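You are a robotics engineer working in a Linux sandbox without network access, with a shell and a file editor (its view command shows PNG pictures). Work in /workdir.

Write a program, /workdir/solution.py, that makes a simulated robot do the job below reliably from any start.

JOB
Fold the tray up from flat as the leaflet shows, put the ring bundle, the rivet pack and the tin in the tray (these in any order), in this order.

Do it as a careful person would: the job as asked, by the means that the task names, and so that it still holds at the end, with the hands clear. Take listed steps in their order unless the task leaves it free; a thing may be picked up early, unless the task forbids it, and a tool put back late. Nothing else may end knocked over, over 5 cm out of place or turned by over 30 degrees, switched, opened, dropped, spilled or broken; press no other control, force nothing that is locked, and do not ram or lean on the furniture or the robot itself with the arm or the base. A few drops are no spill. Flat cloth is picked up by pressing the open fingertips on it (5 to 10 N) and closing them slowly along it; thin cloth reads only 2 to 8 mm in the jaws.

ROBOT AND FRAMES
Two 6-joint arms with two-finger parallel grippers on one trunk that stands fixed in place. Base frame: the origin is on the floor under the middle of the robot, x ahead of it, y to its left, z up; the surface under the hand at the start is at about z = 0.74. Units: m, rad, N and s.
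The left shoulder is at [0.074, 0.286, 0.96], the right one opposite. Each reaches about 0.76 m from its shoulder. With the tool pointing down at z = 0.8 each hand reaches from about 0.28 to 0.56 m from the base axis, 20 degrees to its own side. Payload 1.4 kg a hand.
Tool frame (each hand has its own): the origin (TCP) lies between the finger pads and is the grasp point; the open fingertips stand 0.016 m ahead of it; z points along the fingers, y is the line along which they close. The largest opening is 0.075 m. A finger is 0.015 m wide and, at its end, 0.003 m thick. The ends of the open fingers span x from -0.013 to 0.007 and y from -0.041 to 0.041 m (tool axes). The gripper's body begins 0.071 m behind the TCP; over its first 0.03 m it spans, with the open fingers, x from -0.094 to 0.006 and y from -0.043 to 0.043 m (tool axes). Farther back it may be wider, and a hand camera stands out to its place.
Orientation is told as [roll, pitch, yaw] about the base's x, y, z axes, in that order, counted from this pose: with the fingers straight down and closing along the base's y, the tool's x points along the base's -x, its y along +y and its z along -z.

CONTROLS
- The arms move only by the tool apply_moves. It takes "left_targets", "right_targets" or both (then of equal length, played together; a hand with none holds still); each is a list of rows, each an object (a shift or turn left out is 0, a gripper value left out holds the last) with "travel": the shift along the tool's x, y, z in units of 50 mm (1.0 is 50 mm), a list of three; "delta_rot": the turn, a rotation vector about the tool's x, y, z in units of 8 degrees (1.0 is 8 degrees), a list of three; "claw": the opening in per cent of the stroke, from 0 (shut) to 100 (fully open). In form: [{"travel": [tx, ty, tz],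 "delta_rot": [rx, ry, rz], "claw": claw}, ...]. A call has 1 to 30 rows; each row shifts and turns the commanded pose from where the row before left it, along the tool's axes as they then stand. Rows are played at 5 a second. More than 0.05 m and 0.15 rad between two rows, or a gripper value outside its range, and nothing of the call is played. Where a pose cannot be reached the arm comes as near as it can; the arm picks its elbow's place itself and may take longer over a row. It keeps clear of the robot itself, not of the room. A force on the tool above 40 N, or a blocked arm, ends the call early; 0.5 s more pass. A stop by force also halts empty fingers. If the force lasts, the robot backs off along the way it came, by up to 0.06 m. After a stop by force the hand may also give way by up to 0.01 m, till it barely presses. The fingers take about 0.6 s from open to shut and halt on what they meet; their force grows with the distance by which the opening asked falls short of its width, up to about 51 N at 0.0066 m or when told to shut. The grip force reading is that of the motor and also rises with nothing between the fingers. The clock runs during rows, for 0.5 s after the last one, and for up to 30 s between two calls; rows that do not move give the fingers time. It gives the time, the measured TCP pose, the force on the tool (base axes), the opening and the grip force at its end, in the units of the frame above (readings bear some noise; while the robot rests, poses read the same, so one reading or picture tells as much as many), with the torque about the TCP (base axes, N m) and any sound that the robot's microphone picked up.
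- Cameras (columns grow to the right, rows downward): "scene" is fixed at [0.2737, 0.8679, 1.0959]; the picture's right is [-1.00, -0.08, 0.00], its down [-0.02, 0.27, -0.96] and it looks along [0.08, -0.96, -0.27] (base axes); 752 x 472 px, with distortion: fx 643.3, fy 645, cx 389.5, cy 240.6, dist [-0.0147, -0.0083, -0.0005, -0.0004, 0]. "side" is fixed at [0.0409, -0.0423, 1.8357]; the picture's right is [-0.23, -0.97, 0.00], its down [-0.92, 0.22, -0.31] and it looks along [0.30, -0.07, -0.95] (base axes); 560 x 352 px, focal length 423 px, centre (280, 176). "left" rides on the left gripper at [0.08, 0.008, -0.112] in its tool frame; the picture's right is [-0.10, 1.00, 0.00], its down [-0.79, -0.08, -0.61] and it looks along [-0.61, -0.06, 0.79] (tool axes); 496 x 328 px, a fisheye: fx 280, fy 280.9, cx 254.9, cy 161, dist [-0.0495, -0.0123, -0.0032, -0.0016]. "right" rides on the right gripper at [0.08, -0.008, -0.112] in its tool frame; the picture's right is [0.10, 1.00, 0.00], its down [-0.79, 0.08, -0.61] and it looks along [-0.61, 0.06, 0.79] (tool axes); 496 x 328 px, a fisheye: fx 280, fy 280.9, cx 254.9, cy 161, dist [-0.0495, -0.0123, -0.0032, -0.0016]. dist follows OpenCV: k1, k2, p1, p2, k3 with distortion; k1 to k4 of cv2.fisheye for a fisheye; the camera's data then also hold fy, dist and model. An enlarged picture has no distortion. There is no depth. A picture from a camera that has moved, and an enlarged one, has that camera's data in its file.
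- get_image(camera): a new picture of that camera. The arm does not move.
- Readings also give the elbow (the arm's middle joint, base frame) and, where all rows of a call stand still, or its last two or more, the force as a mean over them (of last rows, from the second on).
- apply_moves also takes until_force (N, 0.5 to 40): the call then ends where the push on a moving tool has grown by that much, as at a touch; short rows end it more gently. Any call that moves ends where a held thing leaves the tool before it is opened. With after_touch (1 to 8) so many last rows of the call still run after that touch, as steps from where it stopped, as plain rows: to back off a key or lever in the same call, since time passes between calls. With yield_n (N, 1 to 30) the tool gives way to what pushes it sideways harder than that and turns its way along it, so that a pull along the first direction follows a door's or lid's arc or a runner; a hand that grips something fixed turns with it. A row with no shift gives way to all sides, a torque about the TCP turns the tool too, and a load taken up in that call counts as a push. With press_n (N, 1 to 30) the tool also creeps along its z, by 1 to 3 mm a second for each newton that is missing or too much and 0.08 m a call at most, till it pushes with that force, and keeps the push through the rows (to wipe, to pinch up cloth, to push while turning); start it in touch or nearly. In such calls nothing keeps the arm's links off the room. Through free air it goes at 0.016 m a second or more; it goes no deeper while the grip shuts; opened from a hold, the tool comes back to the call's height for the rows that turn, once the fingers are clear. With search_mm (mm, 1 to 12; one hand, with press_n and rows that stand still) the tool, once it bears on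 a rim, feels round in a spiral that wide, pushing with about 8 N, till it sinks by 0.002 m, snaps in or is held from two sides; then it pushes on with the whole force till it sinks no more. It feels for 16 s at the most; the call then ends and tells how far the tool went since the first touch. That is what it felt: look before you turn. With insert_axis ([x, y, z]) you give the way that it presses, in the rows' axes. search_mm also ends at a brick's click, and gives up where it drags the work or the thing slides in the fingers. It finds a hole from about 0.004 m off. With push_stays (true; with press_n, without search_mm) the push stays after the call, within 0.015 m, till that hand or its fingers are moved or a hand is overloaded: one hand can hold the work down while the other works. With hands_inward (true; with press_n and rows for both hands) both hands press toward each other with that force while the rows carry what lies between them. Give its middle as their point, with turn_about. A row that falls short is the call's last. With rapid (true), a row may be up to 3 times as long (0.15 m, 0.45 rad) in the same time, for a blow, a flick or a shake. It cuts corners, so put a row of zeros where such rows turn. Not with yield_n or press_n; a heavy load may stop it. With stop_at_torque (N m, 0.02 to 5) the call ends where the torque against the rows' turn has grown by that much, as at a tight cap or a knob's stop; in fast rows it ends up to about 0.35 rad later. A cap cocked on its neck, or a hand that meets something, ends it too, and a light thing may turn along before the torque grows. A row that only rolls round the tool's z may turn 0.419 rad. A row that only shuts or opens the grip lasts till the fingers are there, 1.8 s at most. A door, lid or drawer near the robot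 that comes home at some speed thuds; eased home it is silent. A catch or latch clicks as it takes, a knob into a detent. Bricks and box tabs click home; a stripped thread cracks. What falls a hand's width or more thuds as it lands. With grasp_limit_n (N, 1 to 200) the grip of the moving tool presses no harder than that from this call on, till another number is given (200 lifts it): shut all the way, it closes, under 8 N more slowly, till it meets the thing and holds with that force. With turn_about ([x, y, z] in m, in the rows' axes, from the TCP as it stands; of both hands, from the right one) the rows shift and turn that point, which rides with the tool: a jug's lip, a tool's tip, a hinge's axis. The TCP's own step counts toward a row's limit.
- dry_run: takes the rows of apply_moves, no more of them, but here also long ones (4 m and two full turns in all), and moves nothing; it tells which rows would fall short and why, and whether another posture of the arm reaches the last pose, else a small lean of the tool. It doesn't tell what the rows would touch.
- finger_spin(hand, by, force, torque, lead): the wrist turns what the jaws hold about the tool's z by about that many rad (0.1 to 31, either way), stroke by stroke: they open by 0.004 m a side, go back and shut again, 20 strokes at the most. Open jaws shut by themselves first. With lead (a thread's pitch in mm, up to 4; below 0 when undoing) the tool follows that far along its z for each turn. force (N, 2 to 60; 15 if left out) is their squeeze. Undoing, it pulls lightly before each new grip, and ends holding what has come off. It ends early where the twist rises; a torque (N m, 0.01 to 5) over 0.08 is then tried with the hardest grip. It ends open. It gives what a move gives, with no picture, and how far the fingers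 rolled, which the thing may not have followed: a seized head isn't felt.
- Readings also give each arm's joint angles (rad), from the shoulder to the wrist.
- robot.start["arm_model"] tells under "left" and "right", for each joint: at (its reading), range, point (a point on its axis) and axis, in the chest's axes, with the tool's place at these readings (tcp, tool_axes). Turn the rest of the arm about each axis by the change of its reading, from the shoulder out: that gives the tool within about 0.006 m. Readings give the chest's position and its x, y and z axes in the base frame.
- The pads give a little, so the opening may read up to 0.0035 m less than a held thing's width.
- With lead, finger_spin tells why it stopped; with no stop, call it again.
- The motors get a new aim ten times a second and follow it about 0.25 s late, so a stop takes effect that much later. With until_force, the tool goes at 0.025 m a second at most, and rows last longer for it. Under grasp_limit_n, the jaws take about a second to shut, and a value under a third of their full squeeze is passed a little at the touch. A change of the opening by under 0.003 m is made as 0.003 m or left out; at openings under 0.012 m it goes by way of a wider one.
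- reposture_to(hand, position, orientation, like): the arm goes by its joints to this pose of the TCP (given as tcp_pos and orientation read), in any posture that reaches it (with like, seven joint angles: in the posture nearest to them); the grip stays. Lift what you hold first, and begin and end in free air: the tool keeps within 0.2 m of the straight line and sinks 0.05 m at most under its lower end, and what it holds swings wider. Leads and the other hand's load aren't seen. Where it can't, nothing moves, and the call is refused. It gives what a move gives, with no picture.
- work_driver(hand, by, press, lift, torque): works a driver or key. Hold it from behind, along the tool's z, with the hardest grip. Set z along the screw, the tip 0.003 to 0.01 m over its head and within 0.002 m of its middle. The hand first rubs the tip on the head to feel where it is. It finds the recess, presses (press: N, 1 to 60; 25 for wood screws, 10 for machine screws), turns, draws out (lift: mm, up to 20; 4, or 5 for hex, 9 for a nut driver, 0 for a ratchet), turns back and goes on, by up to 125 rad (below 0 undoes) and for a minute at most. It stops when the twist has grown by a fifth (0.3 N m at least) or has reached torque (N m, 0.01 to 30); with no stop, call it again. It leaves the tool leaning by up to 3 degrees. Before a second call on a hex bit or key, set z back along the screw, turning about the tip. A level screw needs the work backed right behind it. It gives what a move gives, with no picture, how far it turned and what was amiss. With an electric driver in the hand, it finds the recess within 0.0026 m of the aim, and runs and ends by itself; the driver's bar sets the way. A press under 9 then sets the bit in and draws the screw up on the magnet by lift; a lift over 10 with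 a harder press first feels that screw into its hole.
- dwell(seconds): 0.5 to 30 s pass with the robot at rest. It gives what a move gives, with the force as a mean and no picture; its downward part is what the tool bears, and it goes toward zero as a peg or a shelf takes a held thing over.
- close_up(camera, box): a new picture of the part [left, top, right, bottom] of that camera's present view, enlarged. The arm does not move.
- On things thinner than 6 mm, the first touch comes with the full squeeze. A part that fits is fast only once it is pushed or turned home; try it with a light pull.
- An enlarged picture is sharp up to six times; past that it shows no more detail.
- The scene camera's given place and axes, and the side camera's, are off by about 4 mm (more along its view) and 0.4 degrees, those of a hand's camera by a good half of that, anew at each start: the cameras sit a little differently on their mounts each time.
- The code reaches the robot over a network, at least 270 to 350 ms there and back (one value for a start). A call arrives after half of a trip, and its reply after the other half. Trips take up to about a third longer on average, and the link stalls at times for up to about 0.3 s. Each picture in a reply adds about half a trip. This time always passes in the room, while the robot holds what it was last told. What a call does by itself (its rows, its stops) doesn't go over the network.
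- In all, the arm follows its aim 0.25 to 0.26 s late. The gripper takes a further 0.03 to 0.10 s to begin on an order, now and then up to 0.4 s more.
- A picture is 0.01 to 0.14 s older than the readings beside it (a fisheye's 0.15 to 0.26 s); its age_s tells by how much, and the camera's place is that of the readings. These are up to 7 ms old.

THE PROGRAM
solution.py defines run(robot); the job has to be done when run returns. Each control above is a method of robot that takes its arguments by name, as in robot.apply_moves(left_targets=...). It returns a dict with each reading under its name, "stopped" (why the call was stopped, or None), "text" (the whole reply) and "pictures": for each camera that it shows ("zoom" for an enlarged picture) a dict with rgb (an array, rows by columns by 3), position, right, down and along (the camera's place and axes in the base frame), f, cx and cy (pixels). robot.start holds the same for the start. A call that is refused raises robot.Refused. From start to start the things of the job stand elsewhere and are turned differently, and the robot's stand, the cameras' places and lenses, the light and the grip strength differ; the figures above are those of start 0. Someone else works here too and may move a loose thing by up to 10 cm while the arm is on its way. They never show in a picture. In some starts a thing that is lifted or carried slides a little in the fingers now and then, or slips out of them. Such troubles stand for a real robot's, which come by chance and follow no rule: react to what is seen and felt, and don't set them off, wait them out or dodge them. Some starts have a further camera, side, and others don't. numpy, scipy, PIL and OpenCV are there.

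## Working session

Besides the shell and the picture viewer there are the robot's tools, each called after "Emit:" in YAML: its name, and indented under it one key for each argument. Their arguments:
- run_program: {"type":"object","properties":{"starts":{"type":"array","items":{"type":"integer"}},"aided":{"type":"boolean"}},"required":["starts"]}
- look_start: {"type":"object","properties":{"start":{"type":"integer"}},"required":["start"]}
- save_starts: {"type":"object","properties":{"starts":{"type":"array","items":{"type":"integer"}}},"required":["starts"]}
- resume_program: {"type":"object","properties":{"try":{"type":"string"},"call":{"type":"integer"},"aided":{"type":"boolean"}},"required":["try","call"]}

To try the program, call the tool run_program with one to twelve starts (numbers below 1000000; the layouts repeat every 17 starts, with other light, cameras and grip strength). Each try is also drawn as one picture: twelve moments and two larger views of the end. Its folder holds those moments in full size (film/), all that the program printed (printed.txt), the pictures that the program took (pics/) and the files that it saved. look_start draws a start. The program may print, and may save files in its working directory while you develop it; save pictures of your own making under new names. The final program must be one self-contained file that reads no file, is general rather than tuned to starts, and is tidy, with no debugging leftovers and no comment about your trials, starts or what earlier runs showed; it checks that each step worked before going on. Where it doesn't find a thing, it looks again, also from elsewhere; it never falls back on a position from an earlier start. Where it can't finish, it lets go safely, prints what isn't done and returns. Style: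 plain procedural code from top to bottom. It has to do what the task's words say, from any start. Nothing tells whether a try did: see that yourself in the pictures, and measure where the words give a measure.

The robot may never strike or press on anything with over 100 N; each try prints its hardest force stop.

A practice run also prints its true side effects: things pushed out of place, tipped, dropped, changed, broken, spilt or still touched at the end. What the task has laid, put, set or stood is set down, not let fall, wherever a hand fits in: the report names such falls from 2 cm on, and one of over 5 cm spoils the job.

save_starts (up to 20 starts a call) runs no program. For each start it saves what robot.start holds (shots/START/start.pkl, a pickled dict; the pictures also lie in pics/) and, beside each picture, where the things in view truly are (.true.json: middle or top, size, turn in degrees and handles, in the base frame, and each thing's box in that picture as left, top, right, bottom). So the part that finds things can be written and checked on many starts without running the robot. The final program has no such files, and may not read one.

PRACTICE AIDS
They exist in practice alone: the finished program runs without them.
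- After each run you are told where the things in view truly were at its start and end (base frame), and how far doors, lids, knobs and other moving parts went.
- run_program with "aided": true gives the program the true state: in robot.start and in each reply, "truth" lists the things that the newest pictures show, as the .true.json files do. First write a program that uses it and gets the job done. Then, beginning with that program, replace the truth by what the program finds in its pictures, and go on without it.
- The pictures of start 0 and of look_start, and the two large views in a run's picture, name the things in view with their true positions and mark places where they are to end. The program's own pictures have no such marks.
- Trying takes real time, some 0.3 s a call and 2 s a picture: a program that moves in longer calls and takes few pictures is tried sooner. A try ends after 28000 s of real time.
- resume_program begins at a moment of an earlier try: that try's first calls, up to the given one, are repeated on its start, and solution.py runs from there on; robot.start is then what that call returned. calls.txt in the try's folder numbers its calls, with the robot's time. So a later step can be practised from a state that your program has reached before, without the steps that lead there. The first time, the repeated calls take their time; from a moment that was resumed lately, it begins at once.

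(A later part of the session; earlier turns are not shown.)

```bash
cd /workdir; cat src/b_vision.py; cat devtail.py; cat devcfg.py; cat an2.py
```

```text
# ---------------------------------------------------------------- pictures

def prism(outline, low, high):
    return np.vstack([np.c_[outline, np.full(len(outline), z)] for z in np.linspace(low, high, 4)])


def gripper_parts(width):
    """A gripper's two fingers and its body, as points in its tool frame."""
    finger = np.array([(x, width / 2 + y, TIP[2] - up) for up in np.linspace(0, 0.077, 12)
                       for x in np.linspace(0.007, -0.007 - up, 3) for y in (0, 0.003 + 0.22 * up + 0.009 * (up > 0.07))])
    body = np.array(list(product((-0.095, 0.012), np.linspace(-0.052, 0.052, 5), (-0.066, -0.2))))
    return [finger, finger * [1, -1, 1], body]


def to_pixels(view, points):
    """Pixels of points given in the camera's axes."""
    radius = np.hypot(points[:, 0], points[:, 1]) + 1e-9
    angle = np.arctan2(radius, points[:, 2])
    angle = angle * np.polyval(view.lens, np.minimum(angle, 1.2) ** 2)
    return points[:, :2] * (angle / radius)[:, None] * view.focal + view.middle


def camera_pose(view, arm=None):
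    arm = S.arm[view.hand] if arm is None else arm
    position, axes = pose_for(view.hand, view.joints + joint_errors(view.joints, arm))
    return position + axes @ (view.mount[0] + arm[11:14]), axes @ cv2.Rodrigues(arm[14:17])[0] @ view.mount[1]


def project(view, points, camera=None):
    origin, axes = camera or camera_pose(view)
    return to_pixels(view, (points - origin) @ axes)


def on_level(view, pixel, height):
    """The point at a height above the table that a pixel shows, or None."""
    offset = (pixel - view.middle) / view.focal
    radius = np.linalg.norm(offset) + 1e-9
    angles = np.linspace(0, 1.2, 50)
    angle = np.interp(radius, angles * np.polyval(view.lens, angles ** 2), angles)
    origin, axes = camera_pose(view)
    ray = axes @ np.r_[offset / radius * np.sin(angle), np.cos(angle)]
    return origin + ray * (TABLE + height - origin[2]) / ray[2] if ray[2] < -0.2 else None


def sample(image, pixels):
    """An image's values at pixels, zero outside of it."""
    grid = pixels.reshape(len(pixels), -1, 2).astype(np.float32)
    return cv2.remap(image, grid[..., 0], grid[..., 1], cv2.INTER_LINEAR).reshape(pixels.shape[:-1])


def silhouette(size, pixels, splits=None):
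    """Mask of the polygons into which the pixels split, or else of their convex hull."""
    mask = np.zeros(size, np.uint8)
    pixels = np.round(pixels * 8).astype(np.int32)
    for polygon in [cv2.convexHull(pixels)] if splits is None else np.split(pixels, splits):
        cv2.fillPoly(mask, [polygon], 1, shift=3)
    return mask


def read_view(hand, picture):
    """A picture with its camera, its colours as they differ from the table's, and what the grippers leave in view."""
    position, axes = reading(hand)
    view = SimpleNamespace(
        hand=hand, joints=joints_for(hand, (position, axes)), lens=np.r_[np.array(picture['dist'])[::-1], 1],
        focal=np.array([picture['f'], picture['fy']]), middle=np.array([picture['cx'], picture['cy']]),
        mount=((picture['position'] - position) @ axes,
               axes.T @ np.column_stack([picture['right'], picture['down'], picture['along']])))
    image = cv2.GaussianBlur(picture['rgb'].astype(np.float32), (0, 0), 0.9) + 2
    light, red, blue = image.mean(2), np.log(image[..., 0] / image[..., 1]), np.log(image[..., 2] / image[..., 1])
    bright = light > 0.6 * np.percentile(light, 90)
    coolest = bright & (red - blue <= np.percentile((red - blue)[bright], 20))
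    S.casts[hand].append((np.median(red[coolest]), np.median(blue[coolest])))
    cast = np.median(S.casts[hand], axis=0).astype(np.float32)
    level = np.percentile(light[coolest], 70)
    if level > 250:
        level = max(level, np.median(light[-60:, 150:-150]) / 0.2)
    view.red, view.blue, view.light = red - cast[0], blue - cast[1], light / np.float32(level)
    # Overexposure clips the card's red first and its green next; both are made up from the blue that is left.
    view.blue = np.where(image[..., 1] > 253, 1.6 * view.blue, view.blue)
    view.red = np.where(image[..., 0] > 253, np.maximum(view.red, -0.6 * view.blue), view.red)

    hidden = np.zeros(light.shape, np.uint8)
    for part in gripper_parts(opening(hand)):
        hidden |= silhouette(light.shape, to_pixels(view, (part - view.mount[0]) @ view.mount[1]))
    position, axes = true_pose(OTHER[hand])
    origin, camera_axes = camera_pose(view)
    for part in gripper_parts(opening(OTHER[hand])):
        points = (position + part @ axes.T - origin) @ camera_axes
        if points[:, 2].max() > 0.05:
            hidden |= silhouette(light.shape, to_pixels(view, points[points[:, 2] > 0]))
    rows, columns = np.indices(light.shape)
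    hidden |= np.hypot(columns - light.shape[1] / 2, rows - light.shape[0] / 2) > 0.54 * light.shape[1]
    view.seen = cv2.dilate(hidden, np.ones((13, 13), np.uint8)) == 0

    warmth = (0.2 * view.red - 0.28 * view.blue) / 0.118
    brown = (np.abs(0.28 * view.red + 0.2 * view.blue) < 0.06) & (warmth < 2.2)
    known = view.seen & brown & (view.light > np.where(warmth > 0.5, 0.14, 0.38))
    view.card = (np.clip(3 * (warmth - 0.5), -1, 1) * known).astype(np.float32)
    return view


def snap(hands=HANDS):
    return [read_view(hand, note(S.robot.get_image(camera=hand))['pictures'][hand]) for hand in hands]


def table_grid():
    """Points on the table a centimetre apart, rows along x and columns along y."""
    return np.stack(np.meshgrid(np.linspace(0.1, 0.75, 66), np.linspace(-0.6, 0.6, 121), TABLE, indexing='ij'), -1)[:, :, 0]


def from_above(views, images):
    """The mean of the views' images over the table grid, and where any of them sees it."""
    grid = table_grid()
    total, count = np.zeros((2,) + grid.shape[:2])
    for view, image in zip(views, images):
        pixels = project(view, grid.reshape(-1, 3)).reshape(grid.shape[:2] + (2,))
        total += sample((image * view.seen).astype(np.float32), pixels)
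        count += sample(view.seen.astype(np.float32), pixels)
    return total / np.maximum(count, 0.5), count > 0.5


# ---------------------------------------------------------------- fitting outlines to pictures
# A score image is +1 where a pixel looks like the thing sought, -1 where it doesn't and 0 where that isn't known.

def edge_offsets(score, pixels, splits, reach):
    """For the model's points on its outline: index, outward normal, offset to the edge seen, and the share that fits."""
    soft = cv2.GaussianBlur(silhouette(score.shape, pixels, splits).astype(np.float32), (0, 0), 1.5)
    slope = np.column_stack([sample(soft, pixels - e) - sample(soft, pixels + e) for e in np.eye(2)])
    steep = np.linalg.norm(slope, axis=1)
    inside = (pixels > 3).all(1) & (pixels < np.array(score.shape[::-1]) - 4).all(1)
    index = np.flatnonzero(inside & (steep > 0.3) & (np.abs(sample(soft, pixels) - 0.6) < 0.2))
    if not len(index):
        return index, np.zeros((0, 2)), np.zeros(0), np.zeros(0, bool)
    normals = slope[index] / steep[index, None]
    steps = np.arange(-reach - 2, reach + 3)
    profile = sample(score, pixels[index, None] + normals[:, None] * steps[:, None])
    last = np.clip(profile.cumsum(1).argmax(1), 1, len(steps) - 3)
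    before, inner, outer, after = (profile[np.arange(len(index)), last + k] for k in (-1, 0, 1, 2))
    found = (before > 0.3) & (inner > 0) & (outer <= 0) & (after < -0.3)
    offsets = steps[last] + inner / np.maximum(inner - outer, 1e-6)
    within, without = profile[:, reach - 1], profile[:, reach + 5]
    fits = ((within > 0) & (without < 0))[np.minimum(np.abs(within), np.abs(without)) > 0.3]
    return index[found], normals[found], offsets[found], fits


def fit(scores, model, splits, start, prior, spread, reaches):
    """Adjust the values of which model() makes pixels for each score image, till the outlines lie on the edges.

    Returns the values and, for each image, which of the outline's visible points fit.
    """
    values = np.array(start, float)
    for reach in reaches:
        pixels = model(values)
        nudged = [model(values + nudge) for nudge in np.diag(spread * 1e-3)]
        matrix, vector = np.eye(len(values)), (prior - values) / spread
        for number, score in enumerate(scores):
            index, normals, offsets, _ = edge_offsets(score, pixels[number], splits, reach)
            slopes = np.array([((other[number] - pixels[number])[index] * normals).sum(1) for other in nudged]) * 1e3
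            noise = max(reach / 3, 1.2)
            weights = 0.3 / (noise ** 2 + offsets ** 2)
            matrix += slopes * weights @ slopes.T
            vector += slopes @ (weights * offsets)
        values += np.linalg.solve(matrix, vector) * spread
    return values, [edge_offsets(score, pixels, splits, 3)[3] for score, pixels in zip(scores, model(values))]


def cover(scores, pixels, splits):
    """By how many pixels the score images speak for a silhouette."""
    return sum(float(score[silhouette(score.shape, these, splits) > 0].sum()) for score, these in zip(scores, pixels))


# ---------------------------------------------------------------- the tray's shape and place

CREASE, EDGE, END, EAR_HINGE, HEIGHT = 0.066, 0.1185, 0.1005, 0.0985, 0.053


def dotted(*corners):
    """Points about a centimetre apart round a polygon whose corners are given in millimetres."""
    corners = np.array(corners) / 1000
    counts = np.ceil(np.linalg.norm(np.roll(corners, -1, 0) - corners, axis=1) / 0.011).astype(int)
    return np.vstack([np.linspace(a, b, count, endpoint=False) for a, b, count in zip(corners, np.roll(corners, -1, 0), counts)])


FLOOR_PANEL = dotted((-66, -100.5), (66, -100.5), (66, 100.5), (-66, 100.5))
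WALL_PANEL = dotted((0, -99.5), (52.5, -99.5), (52.5, 99.5), (0, 99.5))
EAR_PANEL = dotted((0, 2), (57, 2), (60.8, 6), (60.8, 35), (36.5, 48.5), (0, 51))
END_PANELS = {'outer': (0.0525, dotted((0, -64), (52.5, -64), (52.5, 64), (0, 64))),
              'top': (0.005, dotted((0, -64), (5, -64), (5, 64), (0, 64))),
              'inner': (0.049, dotted((0, -64), (49, -61), (49, -48), (51, -46), (51, -24), (49, -22),
                                      (49, 22), (51, 24), (51, 46), (49, 48), (49, 61), (0, 64)))}
PLACE = ['x', 'y', 'yaw']
WALLS = [('wall', wall) for wall in (NEAR, FAR)]
EARS = [('ear', wall, end) for wall in (NEAR, FAR) for end in HANDS]
FLAPS = [(panel, end) for end in HANDS for panel in END_PANELS]
FLAT = dict.fromkeys(WALLS + EARS + FLAPS, 0.0)


def tray_panels(tray):
    """The outlines of the tray's panels in its own frame, given its hinges' angles."""
    panels = [FLOOR_PANEL @ [X, Y]]
    for wall in (NEAR, FAR):
        angle = np.radians(tray['wall', wall])
        up, inward = np.cos(angle) * wall * X + np.sin(angle) * Z, np.cos(angle) * Z - np.sin(angle) * wall * X
        panels.append(wall * CREASE * X + WALL_PANEL @ [up, Y])
        for end in HANDS:
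            angle = np.radians(tray['ear', wall, end])
            out = np.cos(angle) * SIDE[end] * Y + np.sin(angle) * inward
            panels.append(wall * CREASE * X + SIDE[end] * EAR_HINGE * Y + EAR_PANEL @ [out, up])
    for end in HANDS:
        hinge, angle = SIDE[end] * END * Y, 0
        for name, (length, outline) in END_PANELS.items():
            angle += np.radians(tray[name, end])
            out = np.cos(angle) * SIDE[end] * Y + np.sin(angle) * Z
            panels.append(hinge + outline @ [out, X])
            hinge = hinge + length * out
    return panels


TRAY_SPLITS = np.cumsum([len(panel) for panel in tray_panels(FLAT)])[:-1]
BLANK = np.vstack(tray_panels(FLAT))


def laid(points, x, y, yaw):
    """Points of a thing that stands on the table at this place."""
    cos, sin = np.cos(np.radians(yaw)), np.sin(np.radians(yaw))
    return points @ [[cos, sin, 0], [-sin, cos, 0], Z] + [x, y, TABLE + 0.001]


def tray_place():
    return np.array([S.tray[key] for key in PLACE])


def find_blank(views):
    """The rough place of the flat blank."""
    card = from_above(views, [view.card for view in views])[0].astype(np.float32)
    best = []
    for yaw in range(-90, 90, 5):
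        template = silhouette((51, 51), laid(BLANK, 0, 0, yaw)[:, 1::-1] * 100 + 25, TRAY_SPLITS).astype(np.float32)
        match = cv2.filter2D(card, -1, template / template.sum(), borderType=cv2.BORDER_CONSTANT)
        best.append((match.max(), *table_grid().reshape(-1, 3)[match.argmax(), :2], yaw))
    return np.array(max(best)[1:])


def fit_arms(rounds):
    """The arms' errors and the blank's places that fit rounds of views of it, and how well the last round fits."""
    size = len(ARM_SPREAD)

    def unpack(values):
        return dict(zip(HANDS, values[:2 * size].reshape(2, -1))), values[2 * size:].reshape(-1, 3)

    def model(values):
        arms, places = unpack(values)
        blanks = [laid(BLANK, *place) for place in places]
        return [project(view, blank, camera_pose(view, arms[view.hand]))
                for (views, _), blank in zip(rounds, blanks) for view in views]

    places = np.concatenate([place for _, place in rounds])
    values, fits = fit([view.card for views, _ in rounds for view in views], model, TRAY_SPLITS,
                       np.r_[S.arm['left'], S.arm['right'], places], np.r_[np.zeros(2 * size), places],
                       np.r_[ARM_SPREAD, ARM_SPREAD, [0.1, 0.1, 30] * len(rounds)],
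                       (20, 10, 5, 4) if len(rounds) > 1 else (48, 48, 36, 24, 14, 8, 5, 4))
    count = len(rounds[-1][0])
    shares = [these.mean() for these in fits[-count:] if len(these) > 15]
    return *unpack(values), min(shares) if len(shares) >= count / 2 else 0


def calibrate(views):
    """Fit the arms' errors and the flat blank's place to these views of it and to earlier ones, if they agree."""
    for guides in (views, views[::2], views[1::2]):
        rounds = S.rounds[:1] + S.rounds[1:][-3:] + [(views, find_blank(guides))]
        arms, places, quality = fit_arms(rounds)
        if quality > 0.5:
            S.arm, S.rounds = arms, [(these, place) for (these, _), place in zip(rounds, places)]
            S.tray.update(zip(PLACE, places[-1]))
            return True
    return False


def fit_tray(views, tray, moved):
    """The tray as these views show it, the hinges that were moved sought over all their range, and how well it fits."""
    scores, cameras = [view.card for view in views], [camera_pose(view) for view in views]

    def pixels(tray):
        points = laid(np.vstack(tray_panels(tray)), tray['x'], tray['y'], tray['yaw'])
        return [project(view, points, camera) for view, camera in zip(views, cameras)]

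    def refine(tray, keys, reaches):
        spread = np.array([0.03, 0.03, 15] + [20 if key in moved else 3 for key in keys[3:]])
        start = np.array([tray[key] for key in keys])
        values, fits = fit(scores, lambda values: pixels({**tray, **dict(zip(keys, values))}), TRAY_SPLITS,
                           start, start, spread, reaches)
        return {**tray, **dict(zip(keys, values))}, np.concatenate(fits)

    tray, _ = refine(tray, PLACE, (40, 24, 12))
    for key in moved:
        angles = np.r_[tray[key], 0:110:12]
        merits = [cover(scores, pixels({**tray, key: angle}), TRAY_SPLITS) - abs(angle - tray[key]) for angle in angles]
        tray[key] = angles[np.argmax(merits)]
    tray, fits = refine(tray, PLACE + [key for key in FLAT if key in moved or key[0] != 'inner'], (12, 7, 4, 4))
    return tray, fits.sum() / max(len(fits), 30)


def look(views, moved=None):
    """Find the tray's place and hinge angles anew. moved gives the angles expected of hinges that were worked on."""
    expected = {**S.tray, **(moved or {})}
    tray, quality = fit_tray(views, expected, list(moved or ()))
    if quality < 0.6:
        points, scores = np.vstack(tray_panels(expected)), [view.card for view in views]
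        places = tray_place() + list(product(np.linspace(-0.12, 0.12, 9), np.linspace(-0.12, 0.12, 9), (-24, -12, 0, 12, 24)))
        merits = [cover(scores, [project(view, laid(points, *place)) for view in views], TRAY_SPLITS) for place in places]
        expected.update(zip(PLACE, places[np.argmax(merits)]))
        again = fit_tray(views, expected, [key for key in FLAT if key[0] != 'inner'])
        tray, quality = max((tray, quality), again, key=lambda result: result[1])
    if quality < 0.45:
        raise Snag('the tray is not seen clearly')
    S.tray = tray


# ---------------------------------------------------------------- the three things

# Length, width, height and corner radius of each thing, as it stands and as it would lie if it had tipped over.
SHAPES = {'ring bundle': [(0.054, 0.035, 0.042, 0.012), (0.054, 0.042, 0.035, 0.004)],
          'rivet pack': [(0.07, 0.045, 0.032, 0.001), (0.07, 0.032, 0.045, 0.001)],
          'tin': [(0.049, 0.049, 0.032, 0.0245), (0.049, 0.032, 0.049, 0.001)]}


def body_points(shape):
    length, width, height, radius = shape
    angles = np.radians([quarter + part for quarter in range(0, 360, 90) for part in (1, 30, 60, 89)])
    ways = np.column_stack([np.cos(angles), np.sin(angles)])
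    outline = np.sign(ways) * [length / 2 - radius, width / 2 - radius] + ways * radius
    return prism(np.vstack([outline, (outline + np.roll(outline, 1, 0))[::4] / 2]), 0, height)


def gap_to(thing, points):
    """Horizontal distance of points from a thing's footprint, negative within it."""
    length, width, _, radius = thing.shape
    local = (np.asarray(points)[..., :2] - thing.place[:2]) @ turn(Z, thing.place[2])[:2, :2]
    beyond = np.abs(local) - [length / 2 - radius, width / 2 - radius]
    return np.linalg.norm(np.maximum(beyond, 0), axis=-1) + np.minimum(beyond.max(-1), 0) - radius


def thing_score(view, name):
    """Score image of a thing by its colour, labels and ties filled in, and the middles of its patches."""
    if name == 'ring bundle':
        colour = (view.light < 0.3) & (np.abs(view.red) < 0.25) & (view.red - view.blue < 0.25)
    elif name == 'rivet pack':
        colour = (view.red < -0.2) & (view.blue < -0.1) & (view.light > 0.1)
    else:
        colour = (view.red > 0.5) & (view.blue > -0.3) & (view.light > 0.1)
    colour = cv2.morphologyEx((colour & view.seen).astype(np.uint8), cv2.MORPH_CLOSE, np.ones((7, 7), np.uint8))
    colour = cv2.morphologyEx(colour, cv2.MORPH_OPEN, np.ones((2, 2), np.uint8), anchor=(0, 0))
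    middles = []
    for contour in cv2.findContours(colour, cv2.RETR_EXTERNAL, cv2.CHAIN_APPROX_SIMPLE)[0]:
        hull = cv2.convexHull(contour)
        if 80 < cv2.contourArea(hull) < 30000:
            cv2.fillPoly(colour, [hull], 1)
            middles.append((hull.min(0) + hull.max(0))[0] / 2)
    return (cv2.GaussianBlur(colour.astype(np.float32), (0, 0), 0.8) * 2 - 1) * view.seen, middles


def likeness(scores, pixels):
    """Near 1 where the patches fill the silhouettes and end at them."""
    agreeing = area = 0
    for score, these in zip(scores, pixels):
        inner = silhouette(score.shape, these) > 0
        outer = silhouette(score.shape, these.mean(0) + 1.4 * (these - these.mean(0))) > 0
        agreeing += (score[inner] > 0).sum() - (score[outer & ~inner] > 0).sum()
        area += (score[inner] != 0).sum() + 0.15 * (cv2.contourArea(cv2.convexHull(these.astype(np.float32))) * inner.any())
    return 1.15 * agreeing / max(area, 200)


def spot(name, views):
    """The thing's place and shape as these views show it, or None."""
    scores, middles = zip(*[thing_score(view, name) for view in views])
    cameras = [camera_pose(view) for view in views]

    def pixels(shape, place):
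        points = laid(body_points(shape), *place)
        return [project(view, points, camera) for view, camera in zip(views, cameras)]

    def merit(shape, place):
        return likeness(scores, pixels(shape, place))

    upright = SHAPES[name][0]
    places = [on_level(view, middle, upright[2] / 2) for view, these in zip(views, middles) for middle in these]
    places = [np.r_[place[:2], 45] for place in places if place is not None and 0.15 < place[0] < 0.8 and abs(place[1]) < 0.62]
    if not places:
        return None
    rough, results = max(places, key=lambda place: merit(upright, place)), []
    for shape in SHAPES[name]:
        place = rough
        for reaches in ((14, 8), (8, 5, 4)):
            place = max((np.r_[place[:2], yaw] for yaw in range(0, 180, 20)), key=lambda place: merit(shape, place))
            place, _ = fit(scores, lambda values: pixels(shape, values), None, place, place, np.array([0.03, 0.03, 40]), reaches)
        results.append(SimpleNamespace(place=place, shape=shape, merit=merit(shape, place) - 0.04 * (shape != upright)))
    best = max(results, key=lambda result: result.merit)
    return best if best.merit > 0.4 else None



# ================================================================ DEV TAIL
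import inspect, os, pickle, time, traceback
DEV = dict(stop_after=None, clock=1100, tries=None, resume=None)
exec(open('/workdir/devcfg.py').read())
_LOG = open('log.txt', 'a', buffering=1)
_N = [0]
class Enough(BaseException): pass
def log(*a): _LOG.write(' '.join(str(x) for x in a) + '\n')
def _f(v, k=1, d=0): return ' '.join('%.*f' % (d, x * k) for x in v)
def _truth(): return {t['name']: t for t in S.reply.get('truth') or []}
def _tplace():
    t = _truth().get('tray')
    return None if not t else np.array([t['centre'][0], t['centre'][1], t['yaw'] % 180 - 90])
def _tangles():
    T, out = _truth(), {}
    if 'tray' not in T: return out
    p = _tplace()
    for n, t in T.items():
        if 'now' not in t: continue
        loc = (np.array(t['pivot'])[:2] - p[:2]) @ turn(Z, p[2])[:2, :2]
        wall, end = (FAR if loc[0] > 0 else NEAR), ('left' if loc[1] > 0 else 'right')
        if 'ear' in n: out['ear', wall, end] = t['now']
        elif 'outer' in n: out['outer', end] = t['now']
        elif 'top' in n: out['top', end] = t['now']
        elif 'inner' in n: out['inner', end] = t['now']
        else: out['wall', wall] = t['now']
    return out
def _kn(k): return k[0][0].upper() + ''.join({NEAR: 'n', FAR: 'f', 'left': 'L', 'right': 'R'}[x] for x in k[1:])
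def _ang(d): return ' '.join('%s=%.0f' % (_kn(k), d[k]) for k in FLAT if k in d and abs(d[k]) > 2)
def _tag():
    st = [f for f in inspect.stack(0) if not f.function.startswith(('_', '<')) and f.function not in ('play', 'move', 'go', 'travel', 'settle', 'set_down', 'bite', 'tilt_up', 'release', 'note', 'snap', 'look')]
    return '%s:%d' % (st[0].function, st[0].lineno)
def _pl(p): return '-' if p is None else '%.0f %.0f %.1f' % (p[0] * 1000, p[1] * 1000, p[2])
_note = note
def note(reply):
    _N[0] += 1
    return _note(reply)
_play = play
def play(paths, jaws, **options):
    before = S.clicks
    res = _play(paths, jaws, **options)
    r = S.reply
    fr = None if S.stage == 'folding' else WORLD
    log('%4.0f #%d %-16s' % (r['clock'], _N[0], _tag()),
        ' | '.join('%s[%s] F[%s] w%.0f e%.0f' % (h[0], _f(where(h, frame=fr), 1000), _f(r[h + '_force']), opening(h) * 1000,
                                               1000 * np.linalg.norm(reading(h)[0] - S.command[h][0])) for h in paths),
        _ang(_tangles()), '@' + _pl(_tplace()), ('HEARD ' + str(r.get('heard'))) if 'heard:' in r['text'] else '', ('STOP ' + (r['stopped'] or ' '.join(l for l in r['text'].split('\n') if 'out of reach' in l))[:200]) if res[1] else '')
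    if r['clock'] > DEV['clock']: raise Enough
    return res
_read_view = read_view
def read_view(hand, picture):
    v = _read_view(hand, picture)
    v.raw = dict(hand=hand, picture={k: x for k, x in picture.items()}, reply={k: x for k, x in S.reply.items() if k not in ('pictures', 'text', 'arm_model')},
                 arm={h: a.copy() for h, a in S.arm.items()}, tip_rise=dict(S.tip_rise), casts={h: list(c[:-1] if h == hand else c) for h, c in S.casts.items()}, n=_N[0])
    v.raw['picture']['rgb'] = cv2.imencode('.png', picture['rgb'])[1]
    return v
def _dump(kind, views, **kw):
    with open('views.pkl', 'ab') as f: pickle.dump(dict(kind=kind, views=[v.raw for v in views], tray=dict(S.tray), n=_N[0], tplace=_tplace(), tangles=_tangles(), truth=_truth(), **kw), f)
_calibrate = calibrate
def calibrate(views):
    _dump('cal', views); t = time.process_time()
    try: return _calibrate(views) or log('!! CAL FAILED')
    finally: log('  CAL', len(views), _pl(tray_place()), 'true', _pl(_tplace()), *['%s[%s]' % (h[0], _f(np.degrees(S.arm[h][:11]), 1, 1)) for h in HANDS], 'cpu %.1f' % (time.process_time() - t))
_fit_tray = fit_tray
def fit_tray(*a):
    res = _fit_tray(*a); _Q.append(res[1]); return res
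_Q = []
_look = look
def look(views, moved=None):
    _dump('look', views, moved=moved); del _Q[:]
    try: _look(views, moved)
    finally: log('  LOOK', _tag(), 'q', _f(_Q, 1, 2), _pl(tray_place()), _ang(S.tray), ' TRUE', _pl(_tplace()), _ang(_tangles()))
_spot = spot
def spot(name, views):
    _dump('spot', views, name=name)
    s = _spot(name, views); t = _truth().get(name)
    log('  SPOT', name, len(views), '-' if not s else '%s m%.2f %s' % (_pl(s.place * [1, 1, 0] + [0, 0, s.place[2] % 180]), s.merit, '' if s.shape == SHAPES[name][0] else 'LYING'),
        'true', '-' if not t else '%s tilt %s' % (_pl([*t['centre'][:2], t['yaw'] % 180]), t['tilt']))
    return s
_persist = persist
def persist(what, step, *arguments, tries=3):
    def _step(*a):
        log('== %s %s  clock %.0f call %d' % (step.__name__, a, S.reply['clock'], _N[0]))
        with open('state_%03d.pkl' % _N[0], 'wb') as f:
            pickle.dump({k: (v if k != 'things' else v) for k, v in S.__dict__.items() if k not in ('robot', 'reply', 'rounds')}, f)
        try: ok = step(*a)
        except (Snag, S.robot.Refused) as e:
            log('!! SNAG', step.__name__, str(e)[:200]); raise
        if not ok: log('!! NOT YET', step.__name__)
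        return ok
    _persist(what, _step, *arguments, tries=min(tries, DEV['tries'] or 99))
    if DEV['stop_after'] == (step.__name__,) + arguments: raise Enough
_run = run
def run(robot):
    t = time.time()
    try: (DEV['resume'] or _run)(robot)
    except Enough: log('ENOUGH')
    except Exception: log('CRASH', traceback.format_exc()); print('CRASH')
    log('END clock %.0f real %.0f cpu %.0f home %.3f' % (S.reply['clock'], time.time() - t, time.process_time(), S.__dict__.get('home', 0)))
DEV.update(clock=1300, tries=4)
import re,glob,sys
for d in sorted(glob.glob('runs/%s_start*'%sys.argv[1]),key=lambda s:int(s.split('start')[1])):
    out=[]; step=None
    for l in open(d+'/log.txt'):
        if l.startswith('=='): step=l
        if l.startswith('  LOOK') and 'hold' not in l:
            seen,true=l.split('TRUE'); q=re.search(r' q ([\d.]+)',l)[1]
            g=lambda k,s:(re.search(k+r'=(-?\d+)',s) or [0,'-'])[1]
            a=step.split('(')[1].split(')')[0].replace("'",'').split(', ')
            w=lambda x:'n' if x.startswith('-') else 'f'
            if 'wall' in step: k='W'+w(a[0])
            elif 'turn_ear' in step: k='E'+w(a[1])+a[0][0].upper()
            elif 'crease' in step: k='T'+a[0][0].upper()
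            else: continue
            out.append('%s %s/%s'%(k,g(k,seen),g(k,true)))
    qs=[float(x) for x in re.findall(r'LOOK \S+ q ([\d.]+)',open(d+'/log.txt').read())]
    print('%-9s'%d[9:],' '.join(out),'qmin',min(qs))
```

```bash
cd /workdir; ls runs/061_start210 | head -80; wc runs/061_start210/log.txt; grep -n '^==\|!!\|STOP' runs/061_start210/log.txt | cut -c1-220 | head -100
```

```text
calls.txt
film
film.png
log.txt
pics
printed.txt
solution.py
state_000.pkl
state_015.pkl
state_025.pkl
state_034.pkl
state_070.pkl
state_096.pkl
state_121.pkl
state_144.pkl
state_156.pkl
state_168.pkl
state_181.pkl
state_195.pkl
state_208.pkl
state_216.pkl
state_223.pkl
state_260.pkl
state_297.pkl
state_334.pkl
views.pkl
  374  7265 39359 runs/061_start210/log.txt
1:== survey ()  clock 0 call 0
11:== clear_away ('ring bundle',)  clock 17 call 15
12:== clear_away ('rivet pack',)  clock 17 call 15
23:== clear_away ('tin',)  clock 42 call 25
33:== bring_blank_home ()  clock 61 call 34
56:== raise_wall (-1,)  clock 123 call 70
73: 176 #87 raise_wall:1139  r[-64 -77 9] F[1 -0 -0] w6 e0 Wn=81 @392 -7 -6.0  STOP stopped in row 5 (right hand): the held thing left the tool; the commanded pose is now the measured one
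82:== raise_wall (1,)  clock 188 call 96
107:== set_wall (-1, 68, 3)  clock 252 call 121
128:== set_wall (1, 79, 30)  clock 294 call 144
139:== turn_ear ('right', 1, 165)  clock 347 call 156
152:== turn_ear ('right', -1, 115)  clock 370 call 168
166:== turn_ear ('left', 1, 165)  clock 394 call 181
181:== turn_ear ('left', -1, 115)  clock 420 call 195
195:== crease_top ('left',)  clock 444 call 208
204:== turn_ear ('left', -1, 165)  clock 466 call 216
212:== close_end ('left',)  clock 480 call 223
250:!! NOT YET close_end
251:== close_end ('left',)  clock 556 call 260
289:!! NOT YET close_end
290:== close_end ('left',)  clock 638 call 297
328:!! NOT YET close_end
329:== close_end ('left',)  clock 724 call 334
345: 764 #350 seat_tabs:1304   l[1 105 20] F[-1 -0 -0] w2 e0 Wn=88 EnL=67 EnR=66 EfL=91 EfR=90 TL=82 IL=6 @395 -14 -3.0  STOP stopped in row 9 (left hand): the held thing left the tool; the commanded pose is now the meas
369:!! NOT YET close_end
```

```bash
cd /workdir; sed -n 139,260p runs/061_start210/log.txt | cut -c1-230
```

```text
== turn_ear ('right', 1, 165)  clock 347 call 156
 350 #157 hold:1201        l[70 68 92] F[-1 1 2] w55 e5 Wf=82 EnL=-6 EnR=-6 @392 -11 -3.0  
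 352 #158 hold:1201        l[66 66 87] F[-10 5 -1] w55 e3 Wf=82 EnL=-6 EnR=-6 @392 -11 -3.0  
 354 #159 hold:1202        l[65 66 10] F[-2 1 1] w55 e3 Wn=85 Wf=82 EnL=-6 EnR=-6 @392 -11 -3.0  
 355 #160 hold:1203        l[64 67 9] F[-1 0 0] w1 e3 Wn=84 Wf=86 EnL=-6 EnR=-6 @390 -11 -3.0  
 357 #161 hold:1208        l[64 67 8] F[-1 1 4] w1 e15 Wn=84 Wf=86 EnL=-6 EnR=-6 @390 -11 -3.0  
  LOOK hold:1209 q 0.82 388 -2 -1.4 Wn=84 Wf=85 EnL=-6 EnR=-6  TRUE 390 -11 -3.0 Wn=84 Wf=86 EnL=-6 EnR=-6
 359 #163 turn_ear:1240    r[93 -133 92] F[-3 0 0] w0 e3 Wn=84 Wf=86 EnL=-6 @390 -11 -3.0  
 361 #164 turn_ear:1241    r[94 -132 27] F[-1 -0 1] w0 e3 Wn=84 Wf=86 EnL=-6 @390 -11 -3.0  
 365 #165 turn_ear:1242    r[55 -56 25] F[-2 -2 0] w0 e2 Wn=84 Wf=86 EnR=-6 EfR=170 @390 -11 -3.0  
 368 #166 turn_ear:1243    r[30 -124 88] F[-2 -0 -1] w0 e3 Wf=86 EnL=-6 EnR=-6 EfR=90 @390 -11 -3.0  
 370 #167 park:285         r[-1 -186 139] F[1 -1 -1] w0 e4 Wn=84 Wf=86 EnL=-6 EnR=-6 EfR=90 @390 -11 -3.0  
  LOOK turn_ear:1245 q 0.93 387 -1 -1.2 Wn=84 Wf=85 EnL=-6 EnR=-6 EfR=89  TRUE 390 -11 -3.0 Wn=84 Wf=86 EnL=-6 EnR=-6 EfR=90
== turn_ear ('right', -1, 115)  clock 370 call 168
 373 #169 let_go:1187      l[60 67 8] F[-3 1 1] w50 e7 Wn=84 Wf=83 EnL=-6 EnR=-6 EfR=90 @390 -11 -3.0  
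 374 #170 let_go:1188      l[64 67 83] F[6 -4 -1] w50 e6 Wf=83 EnL=-6 EnR=-6 EfR=90 @390 -11 -3.0  
 376 #171 hold:1201        l[-69 68 86] F[2 -1 -1] w55 e3 Wn=84 EnL=-6 EnR=-6 EfR=90 @390 -11 -3.0  
 378 #172 hold:1202        l[-69 67 11] F[0 -0 1] w55 e3 Wn=84 Wf=83 EnL=-6 EnR=-6 EfR=90 @390 -11 -3.0  
 380 #173 hold:1203        l[-68 69 10] F[0 0 2] w1 e1 Wn=86 Wf=82 EnL=-6 EnR=-6 EfR=90 @390 -11 -3.0  
 381 #174 hold:1208        l[-69 68 9] F[-1 1 3] w1 e14 Wn=86 Wf=82 EnL=-6 EnR=-6 EfR=90 @390 -11 -3.0  
  LOOK hold:1209 q 0.94 387 -1 -1.6 Wn=86 Wf=83 EnL=-6 EnR=-6 EfR=89 TR=-2  TRUE 390 -11 -3.0 Wn=86 Wf=82 EnL=-6 EnR=-6 EfR=90
 384 #176 turn_ear:1240    r[-94 -133 91] F[1 0 1] w0 e2 Wn=86 Wf=82 EnL=-6 EnR=-6 @390 -11 -3.0  
 385 #177 turn_ear:1241    r[-92 -131 25] F[-1 -0 2] w0 e4 Wn=86 EnL=-6 EnR=-6 EfR=90 @390 -11 -3.0  
 389 #178 turn_ear:1242    r[-31 -80 25] F[1 -1 -1] w0 e3 Wn=86 Wf=82 EnL=-6 EnR=127 EfR=90 @390 -11 -3.0  
 392 #179 turn_ear:1243    r[-33 -122 88] F[-0 1 -1] w0 e3 Wn=86 EnL=-6 EnR=66 EfR=90 @390 -11 -3.0  
 394 #180 park:285         r[2 -187 140] F[-2 -1 -1] w0 e3 Wn=86 Wf=82 EnL=-6 EnR=66 EfR=90 @390 -11 -3.0  
  LOOK turn_ear:1245 q 1.00 386 -0 -1.2 Wn=86 Wf=82 EnL=-6 EnR=62 EfR=89 TR=-2  TRUE 390 -11 -3.0 Wn=86 Wf=82 EnL=-6 EnR=66 EfR=90
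== turn_ear ('left', 1, 165)  clock 394 call 181
 396 #182 let_go:1187      l[-69 68 9] F[1 -0 -0] w50 e3 Wn=85 Wf=82 EnL=-6 EnR=66 EfR=90 @390 -11 -3.0  
 398 #183 let_go:1188      l[-69 67 86] F[1 0 -3] w50 e4 Wn=85 EnL=-6 EnR=66 EfR=90 @390 -11 -3.0  
 400 #184 park:285         l[-8 189 139] F[-3 1 0] w0 e3 Wn=85 EnL=-6 EnR=66 EfR=90 @390 -11 -3.0  
 402 #185 hold:1201        r[70 -69 88] F[-2 -1 -0] w55 e3 Wf=82 EnL=-6 EnR=66 EfR=90 @390 -11 -3.0  
 404 #186 hold:1202        r[70 -66 13] F[0 -0 1] w55 e5 Wn=85 Wf=82 EnL=-6 EnR=66 EfR=90 @390 -11 -3.0  
 406 #187 hold:1203        r[69 -66 11] F[-1 -0 1] w1 e3 Wn=85 Wf=88 EnL=-6 EnR=66 EfR=90 @394 -11 -3.0  
 407 #188 hold:1208        r[70 -68 10] F[1 1 4] w1 e16 Wn=85 Wf=88 EnL=-6 EnR=66 EfR=90 @394 -11 -3.0  
  LOOK hold:1209 q 0.89 390 1 -1.5 Wn=85 Wf=86 EnL=-6 EnR=62 EfR=89 TR=-2  TRUE 394 -11 -3.0 Wn=85 Wf=88 EnL=-6 EnR=66 EfR=90
 409 #190 turn_ear:1240    l[91 132 90] F[-2 0 -0] w0 e3 Wn=85 Wf=88 EnR=66 EfR=90 @394 -11 -3.0  
 411 #191 turn_ear:1241    l[93 134 24] F[-1 -0 3] w0 e1 Wn=85 Wf=88 EnR=66 EfR=90 @394 -11 -3.0  
 416 #192 turn_ear:1242    l[50 57 21] F[-2 2 0] w0 e7 Wf=88 EnL=-6 EnR=66 EfL=170 EfR=90 @394 -11 -3.0  
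 418 #193 turn_ear:1243    l[28 122 84] F[-2 0 -2] w0 e7 Wf=88 EnL=-6 EnR=66 EfL=91 EfR=90 @394 -11 -3.0  
 420 #194 park:285         l[-9 188 136] F[4 -3 -1] w0 e4 Wn=85 Wf=88 EnL=-6 EnR=66 EfL=91 EfR=90 @394 -11 -3.0  
  LOOK turn_ear:1245 q 0.93 390 -0 -1.4 Wn=84 Wf=87 EnL=-6 EnR=62 EfL=89 EfR=89 TR=-2  TRUE 394 -11 -3.0 Wn=85 Wf=88 EnL=-6 EnR=66 EfL=91 EfR=90
== turn_ear ('left', -1, 115)  clock 420 call 195
 423 #196 let_go:1187      r[65 -67 9] F[1 1 -2] w50 e1 Wn=85 Wf=83 EnL=-6 EnR=66 EfL=91 EfR=90 @394 -11 -3.0  
 424 #197 let_go:1188      r[63 -68 87] F[8 4 -1] w50 e2 Wf=83 EnL=-6 EnR=66 EfL=91 EfR=90 @394 -11 -3.0  
 426 #198 hold:1201        r[-65 -69 85] F[2 0 0] w55 e4 Wn=85 EnL=-6 EnR=66 EfL=91 EfR=90 @394 -11 -3.0  
 428 #199 hold:1202        r[-67 -66 9] F[0 -0 1] w55 e2 Wn=85 Wf=83 EnL=-6 EnR=66 EfL=91 EfR=90 @394 -11 -3.0  
 430 #200 hold:1203        r[-67 -66 8] F[2 -0 1] w1 e2 Wn=85 Wf=83 EnL=-6 EnR=66 EfL=91 EfR=90 @394 -11 -3.0  
 431 #201 hold:1208        r[-68 -66 8] F[-1 -2 4] w1 e12 Wn=85 Wf=83 EnL=-6 EnR=66 EfL=91 EfR=90 @394 -11 -3.0  
  LOOK hold:1209 q 0.90 391 -0 -1.3 Wn=83 Wf=84 EnL=-6 EnR=62 EfL=89 EfR=89 TR=-2  TRUE 394 -11 -3.0 Wn=85 Wf=83 EnL=-6 EnR=66 EfL=91 EfR=90
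 434 #203 turn_ear:1240    l[-94 134 90] F[2 -0 0] w0 e1 Wn=84 Wf=83 EnL=-6 EnR=66 EfR=90 @394 -11 -3.0  
 435 #204 turn_ear:1241    l[-95 134 24] F[-1 0 1] w0 e2 Wn=84 EnL=-6 EnR=66 EfL=91 EfR=90 @394 -11 -3.0  
 439 #205 turn_ear:1242    l[-33 80 22] F[-1 2 0] w0 e5 Wn=84 EnL=129 EnR=66 EfL=91 EfR=90 @394 -11 -4.0  
 442 #206 turn_ear:1243    l[-34 124 88] F[-5 1 -1] w0 e3 Wn=84 EnL=67 EnR=66 EfL=91 EfR=90 @394 -11 -4.0  
 444 #207 park:285         l[-11 190 137] F[-1 0 -1] w0 e3 Wn=84 Wf=83 EnL=67 EnR=66 EfL=91 EfR=90 @394 -11 -4.0  
  LOOK turn_ear:1245 q 1.00 390 -1 -2.0 Wn=84 Wf=83 EnL=62 EnR=62 EfL=89 EfR=89 TL=-2 TR=-2  TRUE 394 -11 -4.0 Wn=84 Wf=83 EnL=67 EnR=66 EfL=91 EfR=90
== crease_top ('left',)  clock 444 call 208
 450 #209 crease_top:1258  l[0 238 89] F[-3 -1 1] w0 e2 Wn=84 Wf=83 EnL=67 EnR=66 EfR=90 @394 -11 -4.0  
 452 #210 crease_top:1259  r[-65 -68 11] F[2 2 -2] w1 e2 | l[1 234 39] F[-2 0 1] w0 e2 Wn=85 EnL=67 EnR=66 EfL=91 EfR=90 OR=6 @393 -11 -3.0  
 454 #211 crease_top:1260  l[1 192 4] F[-1 2 0] w0 e4 Wn=85 EnL=67 EnR=66 EfL=91 EfR=90 OR=6 @393 -12 -3.0  
 455 #212 crease_top:1261  r[-67 -71 8] F[-1 -3 7] w1 e14 | l[1 178 18] F[2 3 -4] w0 e7 Wn=86 EnL=67 EnR=66 EfL=91 EfR=90 OL=14 TL=10 IL=9 @393 -16 -4.0  
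 458 #213 crease_top:1262  l[9 137 23] F[2 9 0] w0 e32 Wn=85 EnL=68 EnR=66 EfL=91 EfR=90 OL=18 TL=39 IL=9 @396 -25 -6.0  
 460 #214 crease_top:1263  l[1 211 94] F[7 2 -3] w0 e6 Wn=85 Wf=83 EnL=67 EnR=66 EfR=90 OL=4 TL=16 @395 -25 -5.0  
 466 #215 park:285         l[-12 189 137] F[2 -1 1] w0 e3 Wn=85 Wf=83 EnL=67 EnR=66 EfR=90 OL=4 TL=16 @395 -25 -5.0  
  LOOK crease_top:1265 q 0.55 0.86 392 34 -3.7 Wn=101 Wf=81 EnL=62 EnR=62 EfL=89 EfR=89 OL=12 TL=56 TR=-2  TRUE 395 -25 -5.0 Wn=85 Wf=83 EnL=67 EnR=66 EfR=90 OL=4 TL=16
== turn_ear ('left', -1, 165)  clock 466 call 216
 469 #217 turn_ear:1240    l[-50 135 89] F[1 0 0] w0 e4 Wn=85 EnL=67 EnR=66 EfL=91 EfR=90 OL=4 TL=16 @395 -24 -5.0  
 470 #218 turn_ear:1240    l[-48 139 90] F[2 -1 -0] w0 e1 Wn=85 EnL=67 EnR=66 EfL=91 EfR=90 OL=4 TL=16 @395 -24 -5.0  
 472 #219 turn_ear:1241    l[-45 138 25] F[1 1 2] w0 e3 Wn=85 EnL=67 EnR=66 EfL=91 EfR=90 OL=3 TL=15 @395 -24 -5.0  
 476 #220 turn_ear:1242    l[-53 60 24] F[2 -0 -1] w0 e6 Wn=85 EnL=87 EnR=66 EfL=91 EfR=90 OL=3 TL=14 @395 -24 -5.0  
 478 #221 turn_ear:1243    l[-32 126 87] F[-2 0 -2] w0 e4 Wn=85 EnL=67 EnR=66 EfL=91 EfR=90 OL=3 TL=14 @395 -24 -5.0  
 480 #222 park:285         l[-18 158 138] F[-1 2 0] w0 e4 Wn=85 Wf=83 EnL=67 EnR=66 EfR=90 OL=3 TL=14 @395 -24 -5.0  
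  LOOK turn_ear:1245 q 0.88 392 38 -3.5 Wn=101 Wf=81 EnL=89 EnR=62 EfL=89 EfR=89 OL=13 TL=56 TR=-2  TRUE 395 -24 -5.0 Wn=85 Wf=83 EnL=67 EnR=66 EfR=90 OL=3 TL=14
== close_end ('left',)  clock 480 call 223
 487 #224 lift_end:1273    l[2 212 90] F[-3 -1 0] w0 e3 Wn=85 Wf=83 EnL=67 EnR=66 EfR=90 OL=3 TL=14 @395 -24 -5.0  
 488 #225 lift_end:1274    r[-64 -115 11] F[4 3 0] w1 e5 | l[6 204 10] F[-2 -1 1] w0 e6 Wn=88 Wf=83 EnL=67 EnR=66 EfR=90 OL=3 TL=14 OR=5 @393 -18 -3.0  
 490 #226 lift_end:1275    l[3 140 5] F[4 1 -1] w0 e4 Wn=88 EnL=67 EnR=66 EfL=91 EfR=90 OL=3 TL=14 OR=5 @393 -16 -3.0  
 491 #227 lift_end:1276    r[-65 -112 8] F[-0 -2 10] w1 e23 Wn=88 EnL=67 EnR=66 EfL=91 EfR=90 OL=9 TL=18 IL=2 @394 -16 -4.0  
 494 #228 lift_end:1277    l[5 105 34] F[2 3 -2] w0 e12 Wn=88 EnL=68 EnR=66 EfL=91 EfR=90 OL=11 TL=75 IL=12 @395 -18 -4.0  
 496 #229 lift_end:1279    l[4 189 30] F[3 -0 -0] w0 e3 Wn=88 EnL=67 EnR=66 EfL=91 EfR=90 OL=6 TL=36 IL=2 @395 -18 -4.0  
 498 #230 roll_inner_wall:1286 l[3 178 44] F[-1 -1 0] w44 e2 Wn=88 EnL=67 EnR=66 EfL=91 EfR=90 OL=6 TL=36 IL=2 @394 -18 -4.0  
 500 #231 roll_inner_wall:1287 l[3 89 53] F[2 3 -1] w45 e8 Wn=88 EnL=67 EnR=66 EfL=91 EfR=90 OL=10 TL=75 IL=9 @395 -18 -4.0  
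 504 #232 roll_inner_wall:1290 l[3 86 44] F[0 2 -0] w42 e9 Wn=88 EnL=67 EnR=66 EfL=91 EfR=90 OL=10 TL=68 IL=8 @395 -19 -4.0  
 508 #233 roll_inner_wall:1290 l[2 82 38] F[-1 2 0] w42 e8 Wn=88 EnL=68 EnR=66 EfL=91 EfR=90 OL=11 TL=67 IL=7 @395 -19 -4.0  
 510 #234 roll_inner_wall:1290 l[3 86 26] F[-1 1 1] w31 e8 Wn=88 EnL=67 EnR=66 EfL=91 EfR=90 OL=8 TL=72 IL=9 @395 -19 -4.0  
 512 #235 roll_inner_wall:1290 l[4 91 16] F[-3 2 2] w23 e9 Wn=88 EnL=67 EnR=66 EfL=91 EfR=90 OL=5 TL=74 IL=9 @395 -19 -4.0  
 514 #236 roll_inner_wall:1292 l[4 101 11] F[2 0 2] w1 e9 Wn=88 EnL=67 EnR=66 EfL=91 EfR=90 TL=81 IL=9 @395 -19 -4.0  
 516 #237 seat_tabs:1300   l[4 100 8] F[-0 -1 2] w6 e7 Wn=88 EnL=67 EnR=66 EfL=91 EfR=90 OL=3 TL=74 IL=8 @395 -19 -4.0  
 517 #238 seat_tabs:1303   l[1 100 28] F[-1 1 -1] w6 e7 Wn=88 EnL=67 EnR=66 EfL=91 EfR=90 OL=10 TL=69 IL=7 @395 -19 -4.0  
 520 #239 seat_tabs:1304   l[2 101 18] F[-3 2 5] w2 e15 Wn=88 EnL=67 EnR=66 EfL=91 EfR=90 TL=81 IL=9 @395 -19 -4.0  
 522 #240 seat_tabs:1305   l[2 101 18] F[-2 1 5] w1 e15 Wn=88 EnL=67 EnR=66 EfL=91 EfR=90 TL=81 IL=9 @395 -19 -4.0  
 523 #241 seat_tabs:1300   l[3 100 10] F[-1 1 1] w6 e8 Wn=88 EnL=67 EnR=66 EfL=91 EfR=90 OL=6 TL=73 IL=7 @395 -19 -4.0  
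 524 #242 seat_tabs:1303   l[3 100 27] F[-2 2 -1] w6 e7 Wn=88 EnL=67 EnR=66 EfL=91 EfR=90 OL=10 TL=70 IL=7 @395 -19 -4.0  
 527 #243 seat_tabs:1304   l[3 101 18] F[-1 2 4] w1 e15 Wn=88 EnL=67 EnR=66 EfL=91 EfR=90 TL=81 IL=8 @395 -19 -4.0  
 528 #244 seat_tabs:1305   l[3 101 18] F[-0 1 6] w1 e15 Wn=88 EnL=67 EnR=66 EfL=91 EfR=90 TL=81 IL=8 @395 -19 -4.0  
 530 #245 seat_tabs:1300   l[2 100 10] F[0 1 2] w6 e8 Wn=88 EnL=67 EnR=66 EfL=91 EfR=90 OL=5 TL=72 IL=7 @395 -19 -4.0  
 531 #246 seat_tabs:1303   l[1 100 27] F[1 0 -3] w6 e7 Wn=88 EnL=67 EnR=66 EfL=91 EfR=90 OL=10 TL=70 IL=6 @395 -19 -4.0  
 534 #247 seat_tabs:1304   l[4 101 9] F[0 1 2] w4 e8 Wn=88 EnL=67 EnR=66 EfL=91 EfR=90 TL=78 IL=7 @395 -19 -4.0  
 535 #248 seat_tabs:1305   l[4 101 9] F[0 1 2] w1 e7 Wn=88 EnL=67 EnR=66 EfL=91 EfR=90 TL=81 IL=7 @395 -19 -4.0  
 537 #249 seat_tabs:1300   l[4 100 9] F[0 1 2] w7 e7 Wn=88 EnL=67 EnR=66 EfL=91 EfR=90 OL=4 TL=74 IL=7 @395 -19 -4.0  
 538 #250 seat_tabs:1303   l[3 101 27] F[0 -0 -1] w7 e8 Wn=88 EnL=67 EnR=66 EfL=91 EfR=90 OL=10 TL=69 IL=6 @395 -19 -4.0  
 541 #251 seat_tabs:1304   l[3 101 17] F[-3 2 6] w1 e14 Wn=88 EnL=67 EnR=66 EfL=91 EfR=90 TL=82 IL=8 @395 -19 -4.0  
 542 #252 seat_tabs:1305   l[3 101 17] F[-3 2 6] w1 e14 Wn=88 EnL=67 EnR=66 EfL=91 EfR=90 TL=82 IL=8 @395 -19 -4.0  
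 544 #253 seat_tabs:1300   l[4 100 9] F[0 1 1] w6 e7 Wn=88 EnL=67 EnR=66 EfL=91 EfR=90 OL=4 TL=74 IL=7 @395 -19 -4.0  
 545 #254 seat_tabs:1303   l[2 101 28] F[-3 3 0] w6 e7 Wn=88 EnL=67 EnR=66 EfL=91 EfR=90 OL=10 TL=69 IL=6 @395 -19 -4.0  
 548 #255 seat_tabs:1304   l[4 101 9] F[-1 1 2] w3 e8 Wn=88 EnL=67 EnR=66 EfL=91 EfR=90 TL=78 IL=7 @395 -19 -4.0  
 549 #256 seat_tabs:1305   l[5 101 8] F[0 1 2] w1 e7 Wn=88 EnL=67 EnR=66 EfL=91 EfR=90 TL=81 IL=7 @395 -19 -4.0  
 551 #257 close_end:1314   l[1 103 10] F[1 0 -1] w40 e4 Wn=88 EnL=67 EnR=66 EfL=91 EfR=90 OL=6 TL=56 IL=4 @395 -19 -4.0  
 552 #258 close_end:1315   l[1 102 86] F[-4 2 -2] w40 e4 Wn=88 EnL=67 EnR=66 EfL=91 EfR=90 OL=5 TL=46 @395 -19 -4.0  
 556 #259 park:285         l[-15 150 140] F[-1 1 -1] w0 e3 Wn=88 Wf=83 EnL=67 EnR=66 EfR=90 OL=5 TL=46 @395 -19 -4.0  
  LOOK close_end:1318 q 0.77 393 42 -2.3 Wn=102 Wf=81 EnL=89 EnR=62 EfL=89 EfR=89 OL=51 TL=113 IL=73 TR=-2  TRUE 395 -19 -4.0 Wn=88 Wf=83 EnL=67 EnR=66 EfR=90 OL=5 TL=46
!! NOT YET close_end
== close_end ('left',)  clock 556 call 260
 562 #261 lift_end:1273    l[1 213 91] F[-2 -1 0] w0 e3 Wn=88 Wf=83 EnL=67 EnR=66 EfR=90 OL=5 TL=46 @395 -19 -4.0  
 564 #262 lift_end:1274    r[-66 -116 11] F[-2 -1 1] w1 e4 | l[3 202 16] F[1 2 1] w0 e5 Wn=88 Wf=83 EnL=67 EnR=66 EfR=90 OL=5 TL=46 OR=5 @393 -17 -3.0  
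 566 #263 lift_end:1275    l[1 141 7] F[4 0 -2] w0 e3 Wn=88 EnL=67 EnR=66 EfL=91 EfR=90 OL=5 TL=46 OR=5 @393 -17 -3.0  
 567 #264 lift_end:1276    r[-67 -116 8] F[-1 -1 9] w1 e22 Wn=88 EnL=67 EnR=66 EfL=91 EfR=90 OL=5 TL=46 @393 -17 -3.0  
 570 #265 lift_end:1277    l[2 101 37] F[1 2 -0] w0 e6 Wn=88 EnL=67 EnR=66 EfL=91 EfR=90 OL=9 TL=82 IL=8 @393 -17 -4.0  
 572 #266 lift_end:1279    l[4 191 31] F[-3 -2 1] w0 e4 Wn=88 Wf=83 EnL=67 EnR=66 EfR=90 OL=6 TL=46 IL=2 @393 -17 -4.0  
 573 #267 roll_inner_wall:1286 l[3 178 45] F[-1 0 1] w45 e2 Wn=88 EnL=67 EnR=66 EfL=91 EfR=90 OL=6 TL=46 IL=2 @393 -17 -3.0  
 576 #268 roll_inner_wall:1287 l[2 88 55] F[1 2 -2] w45 e6 Wn=88 EnL=67 EnR=66 EfL=91 EfR=90 OL=9 TL=80 IL=7 @394 -17 -4.0  
 580 #269 roll_inner_wall:1290 l[2 85 45] F[-0 1 -2] w42 e7 Wn=88 EnL=67 EnR=66 EfL=91 EfR=90 OL=9 TL=73 IL=7 @394 -18 -4.0  
```

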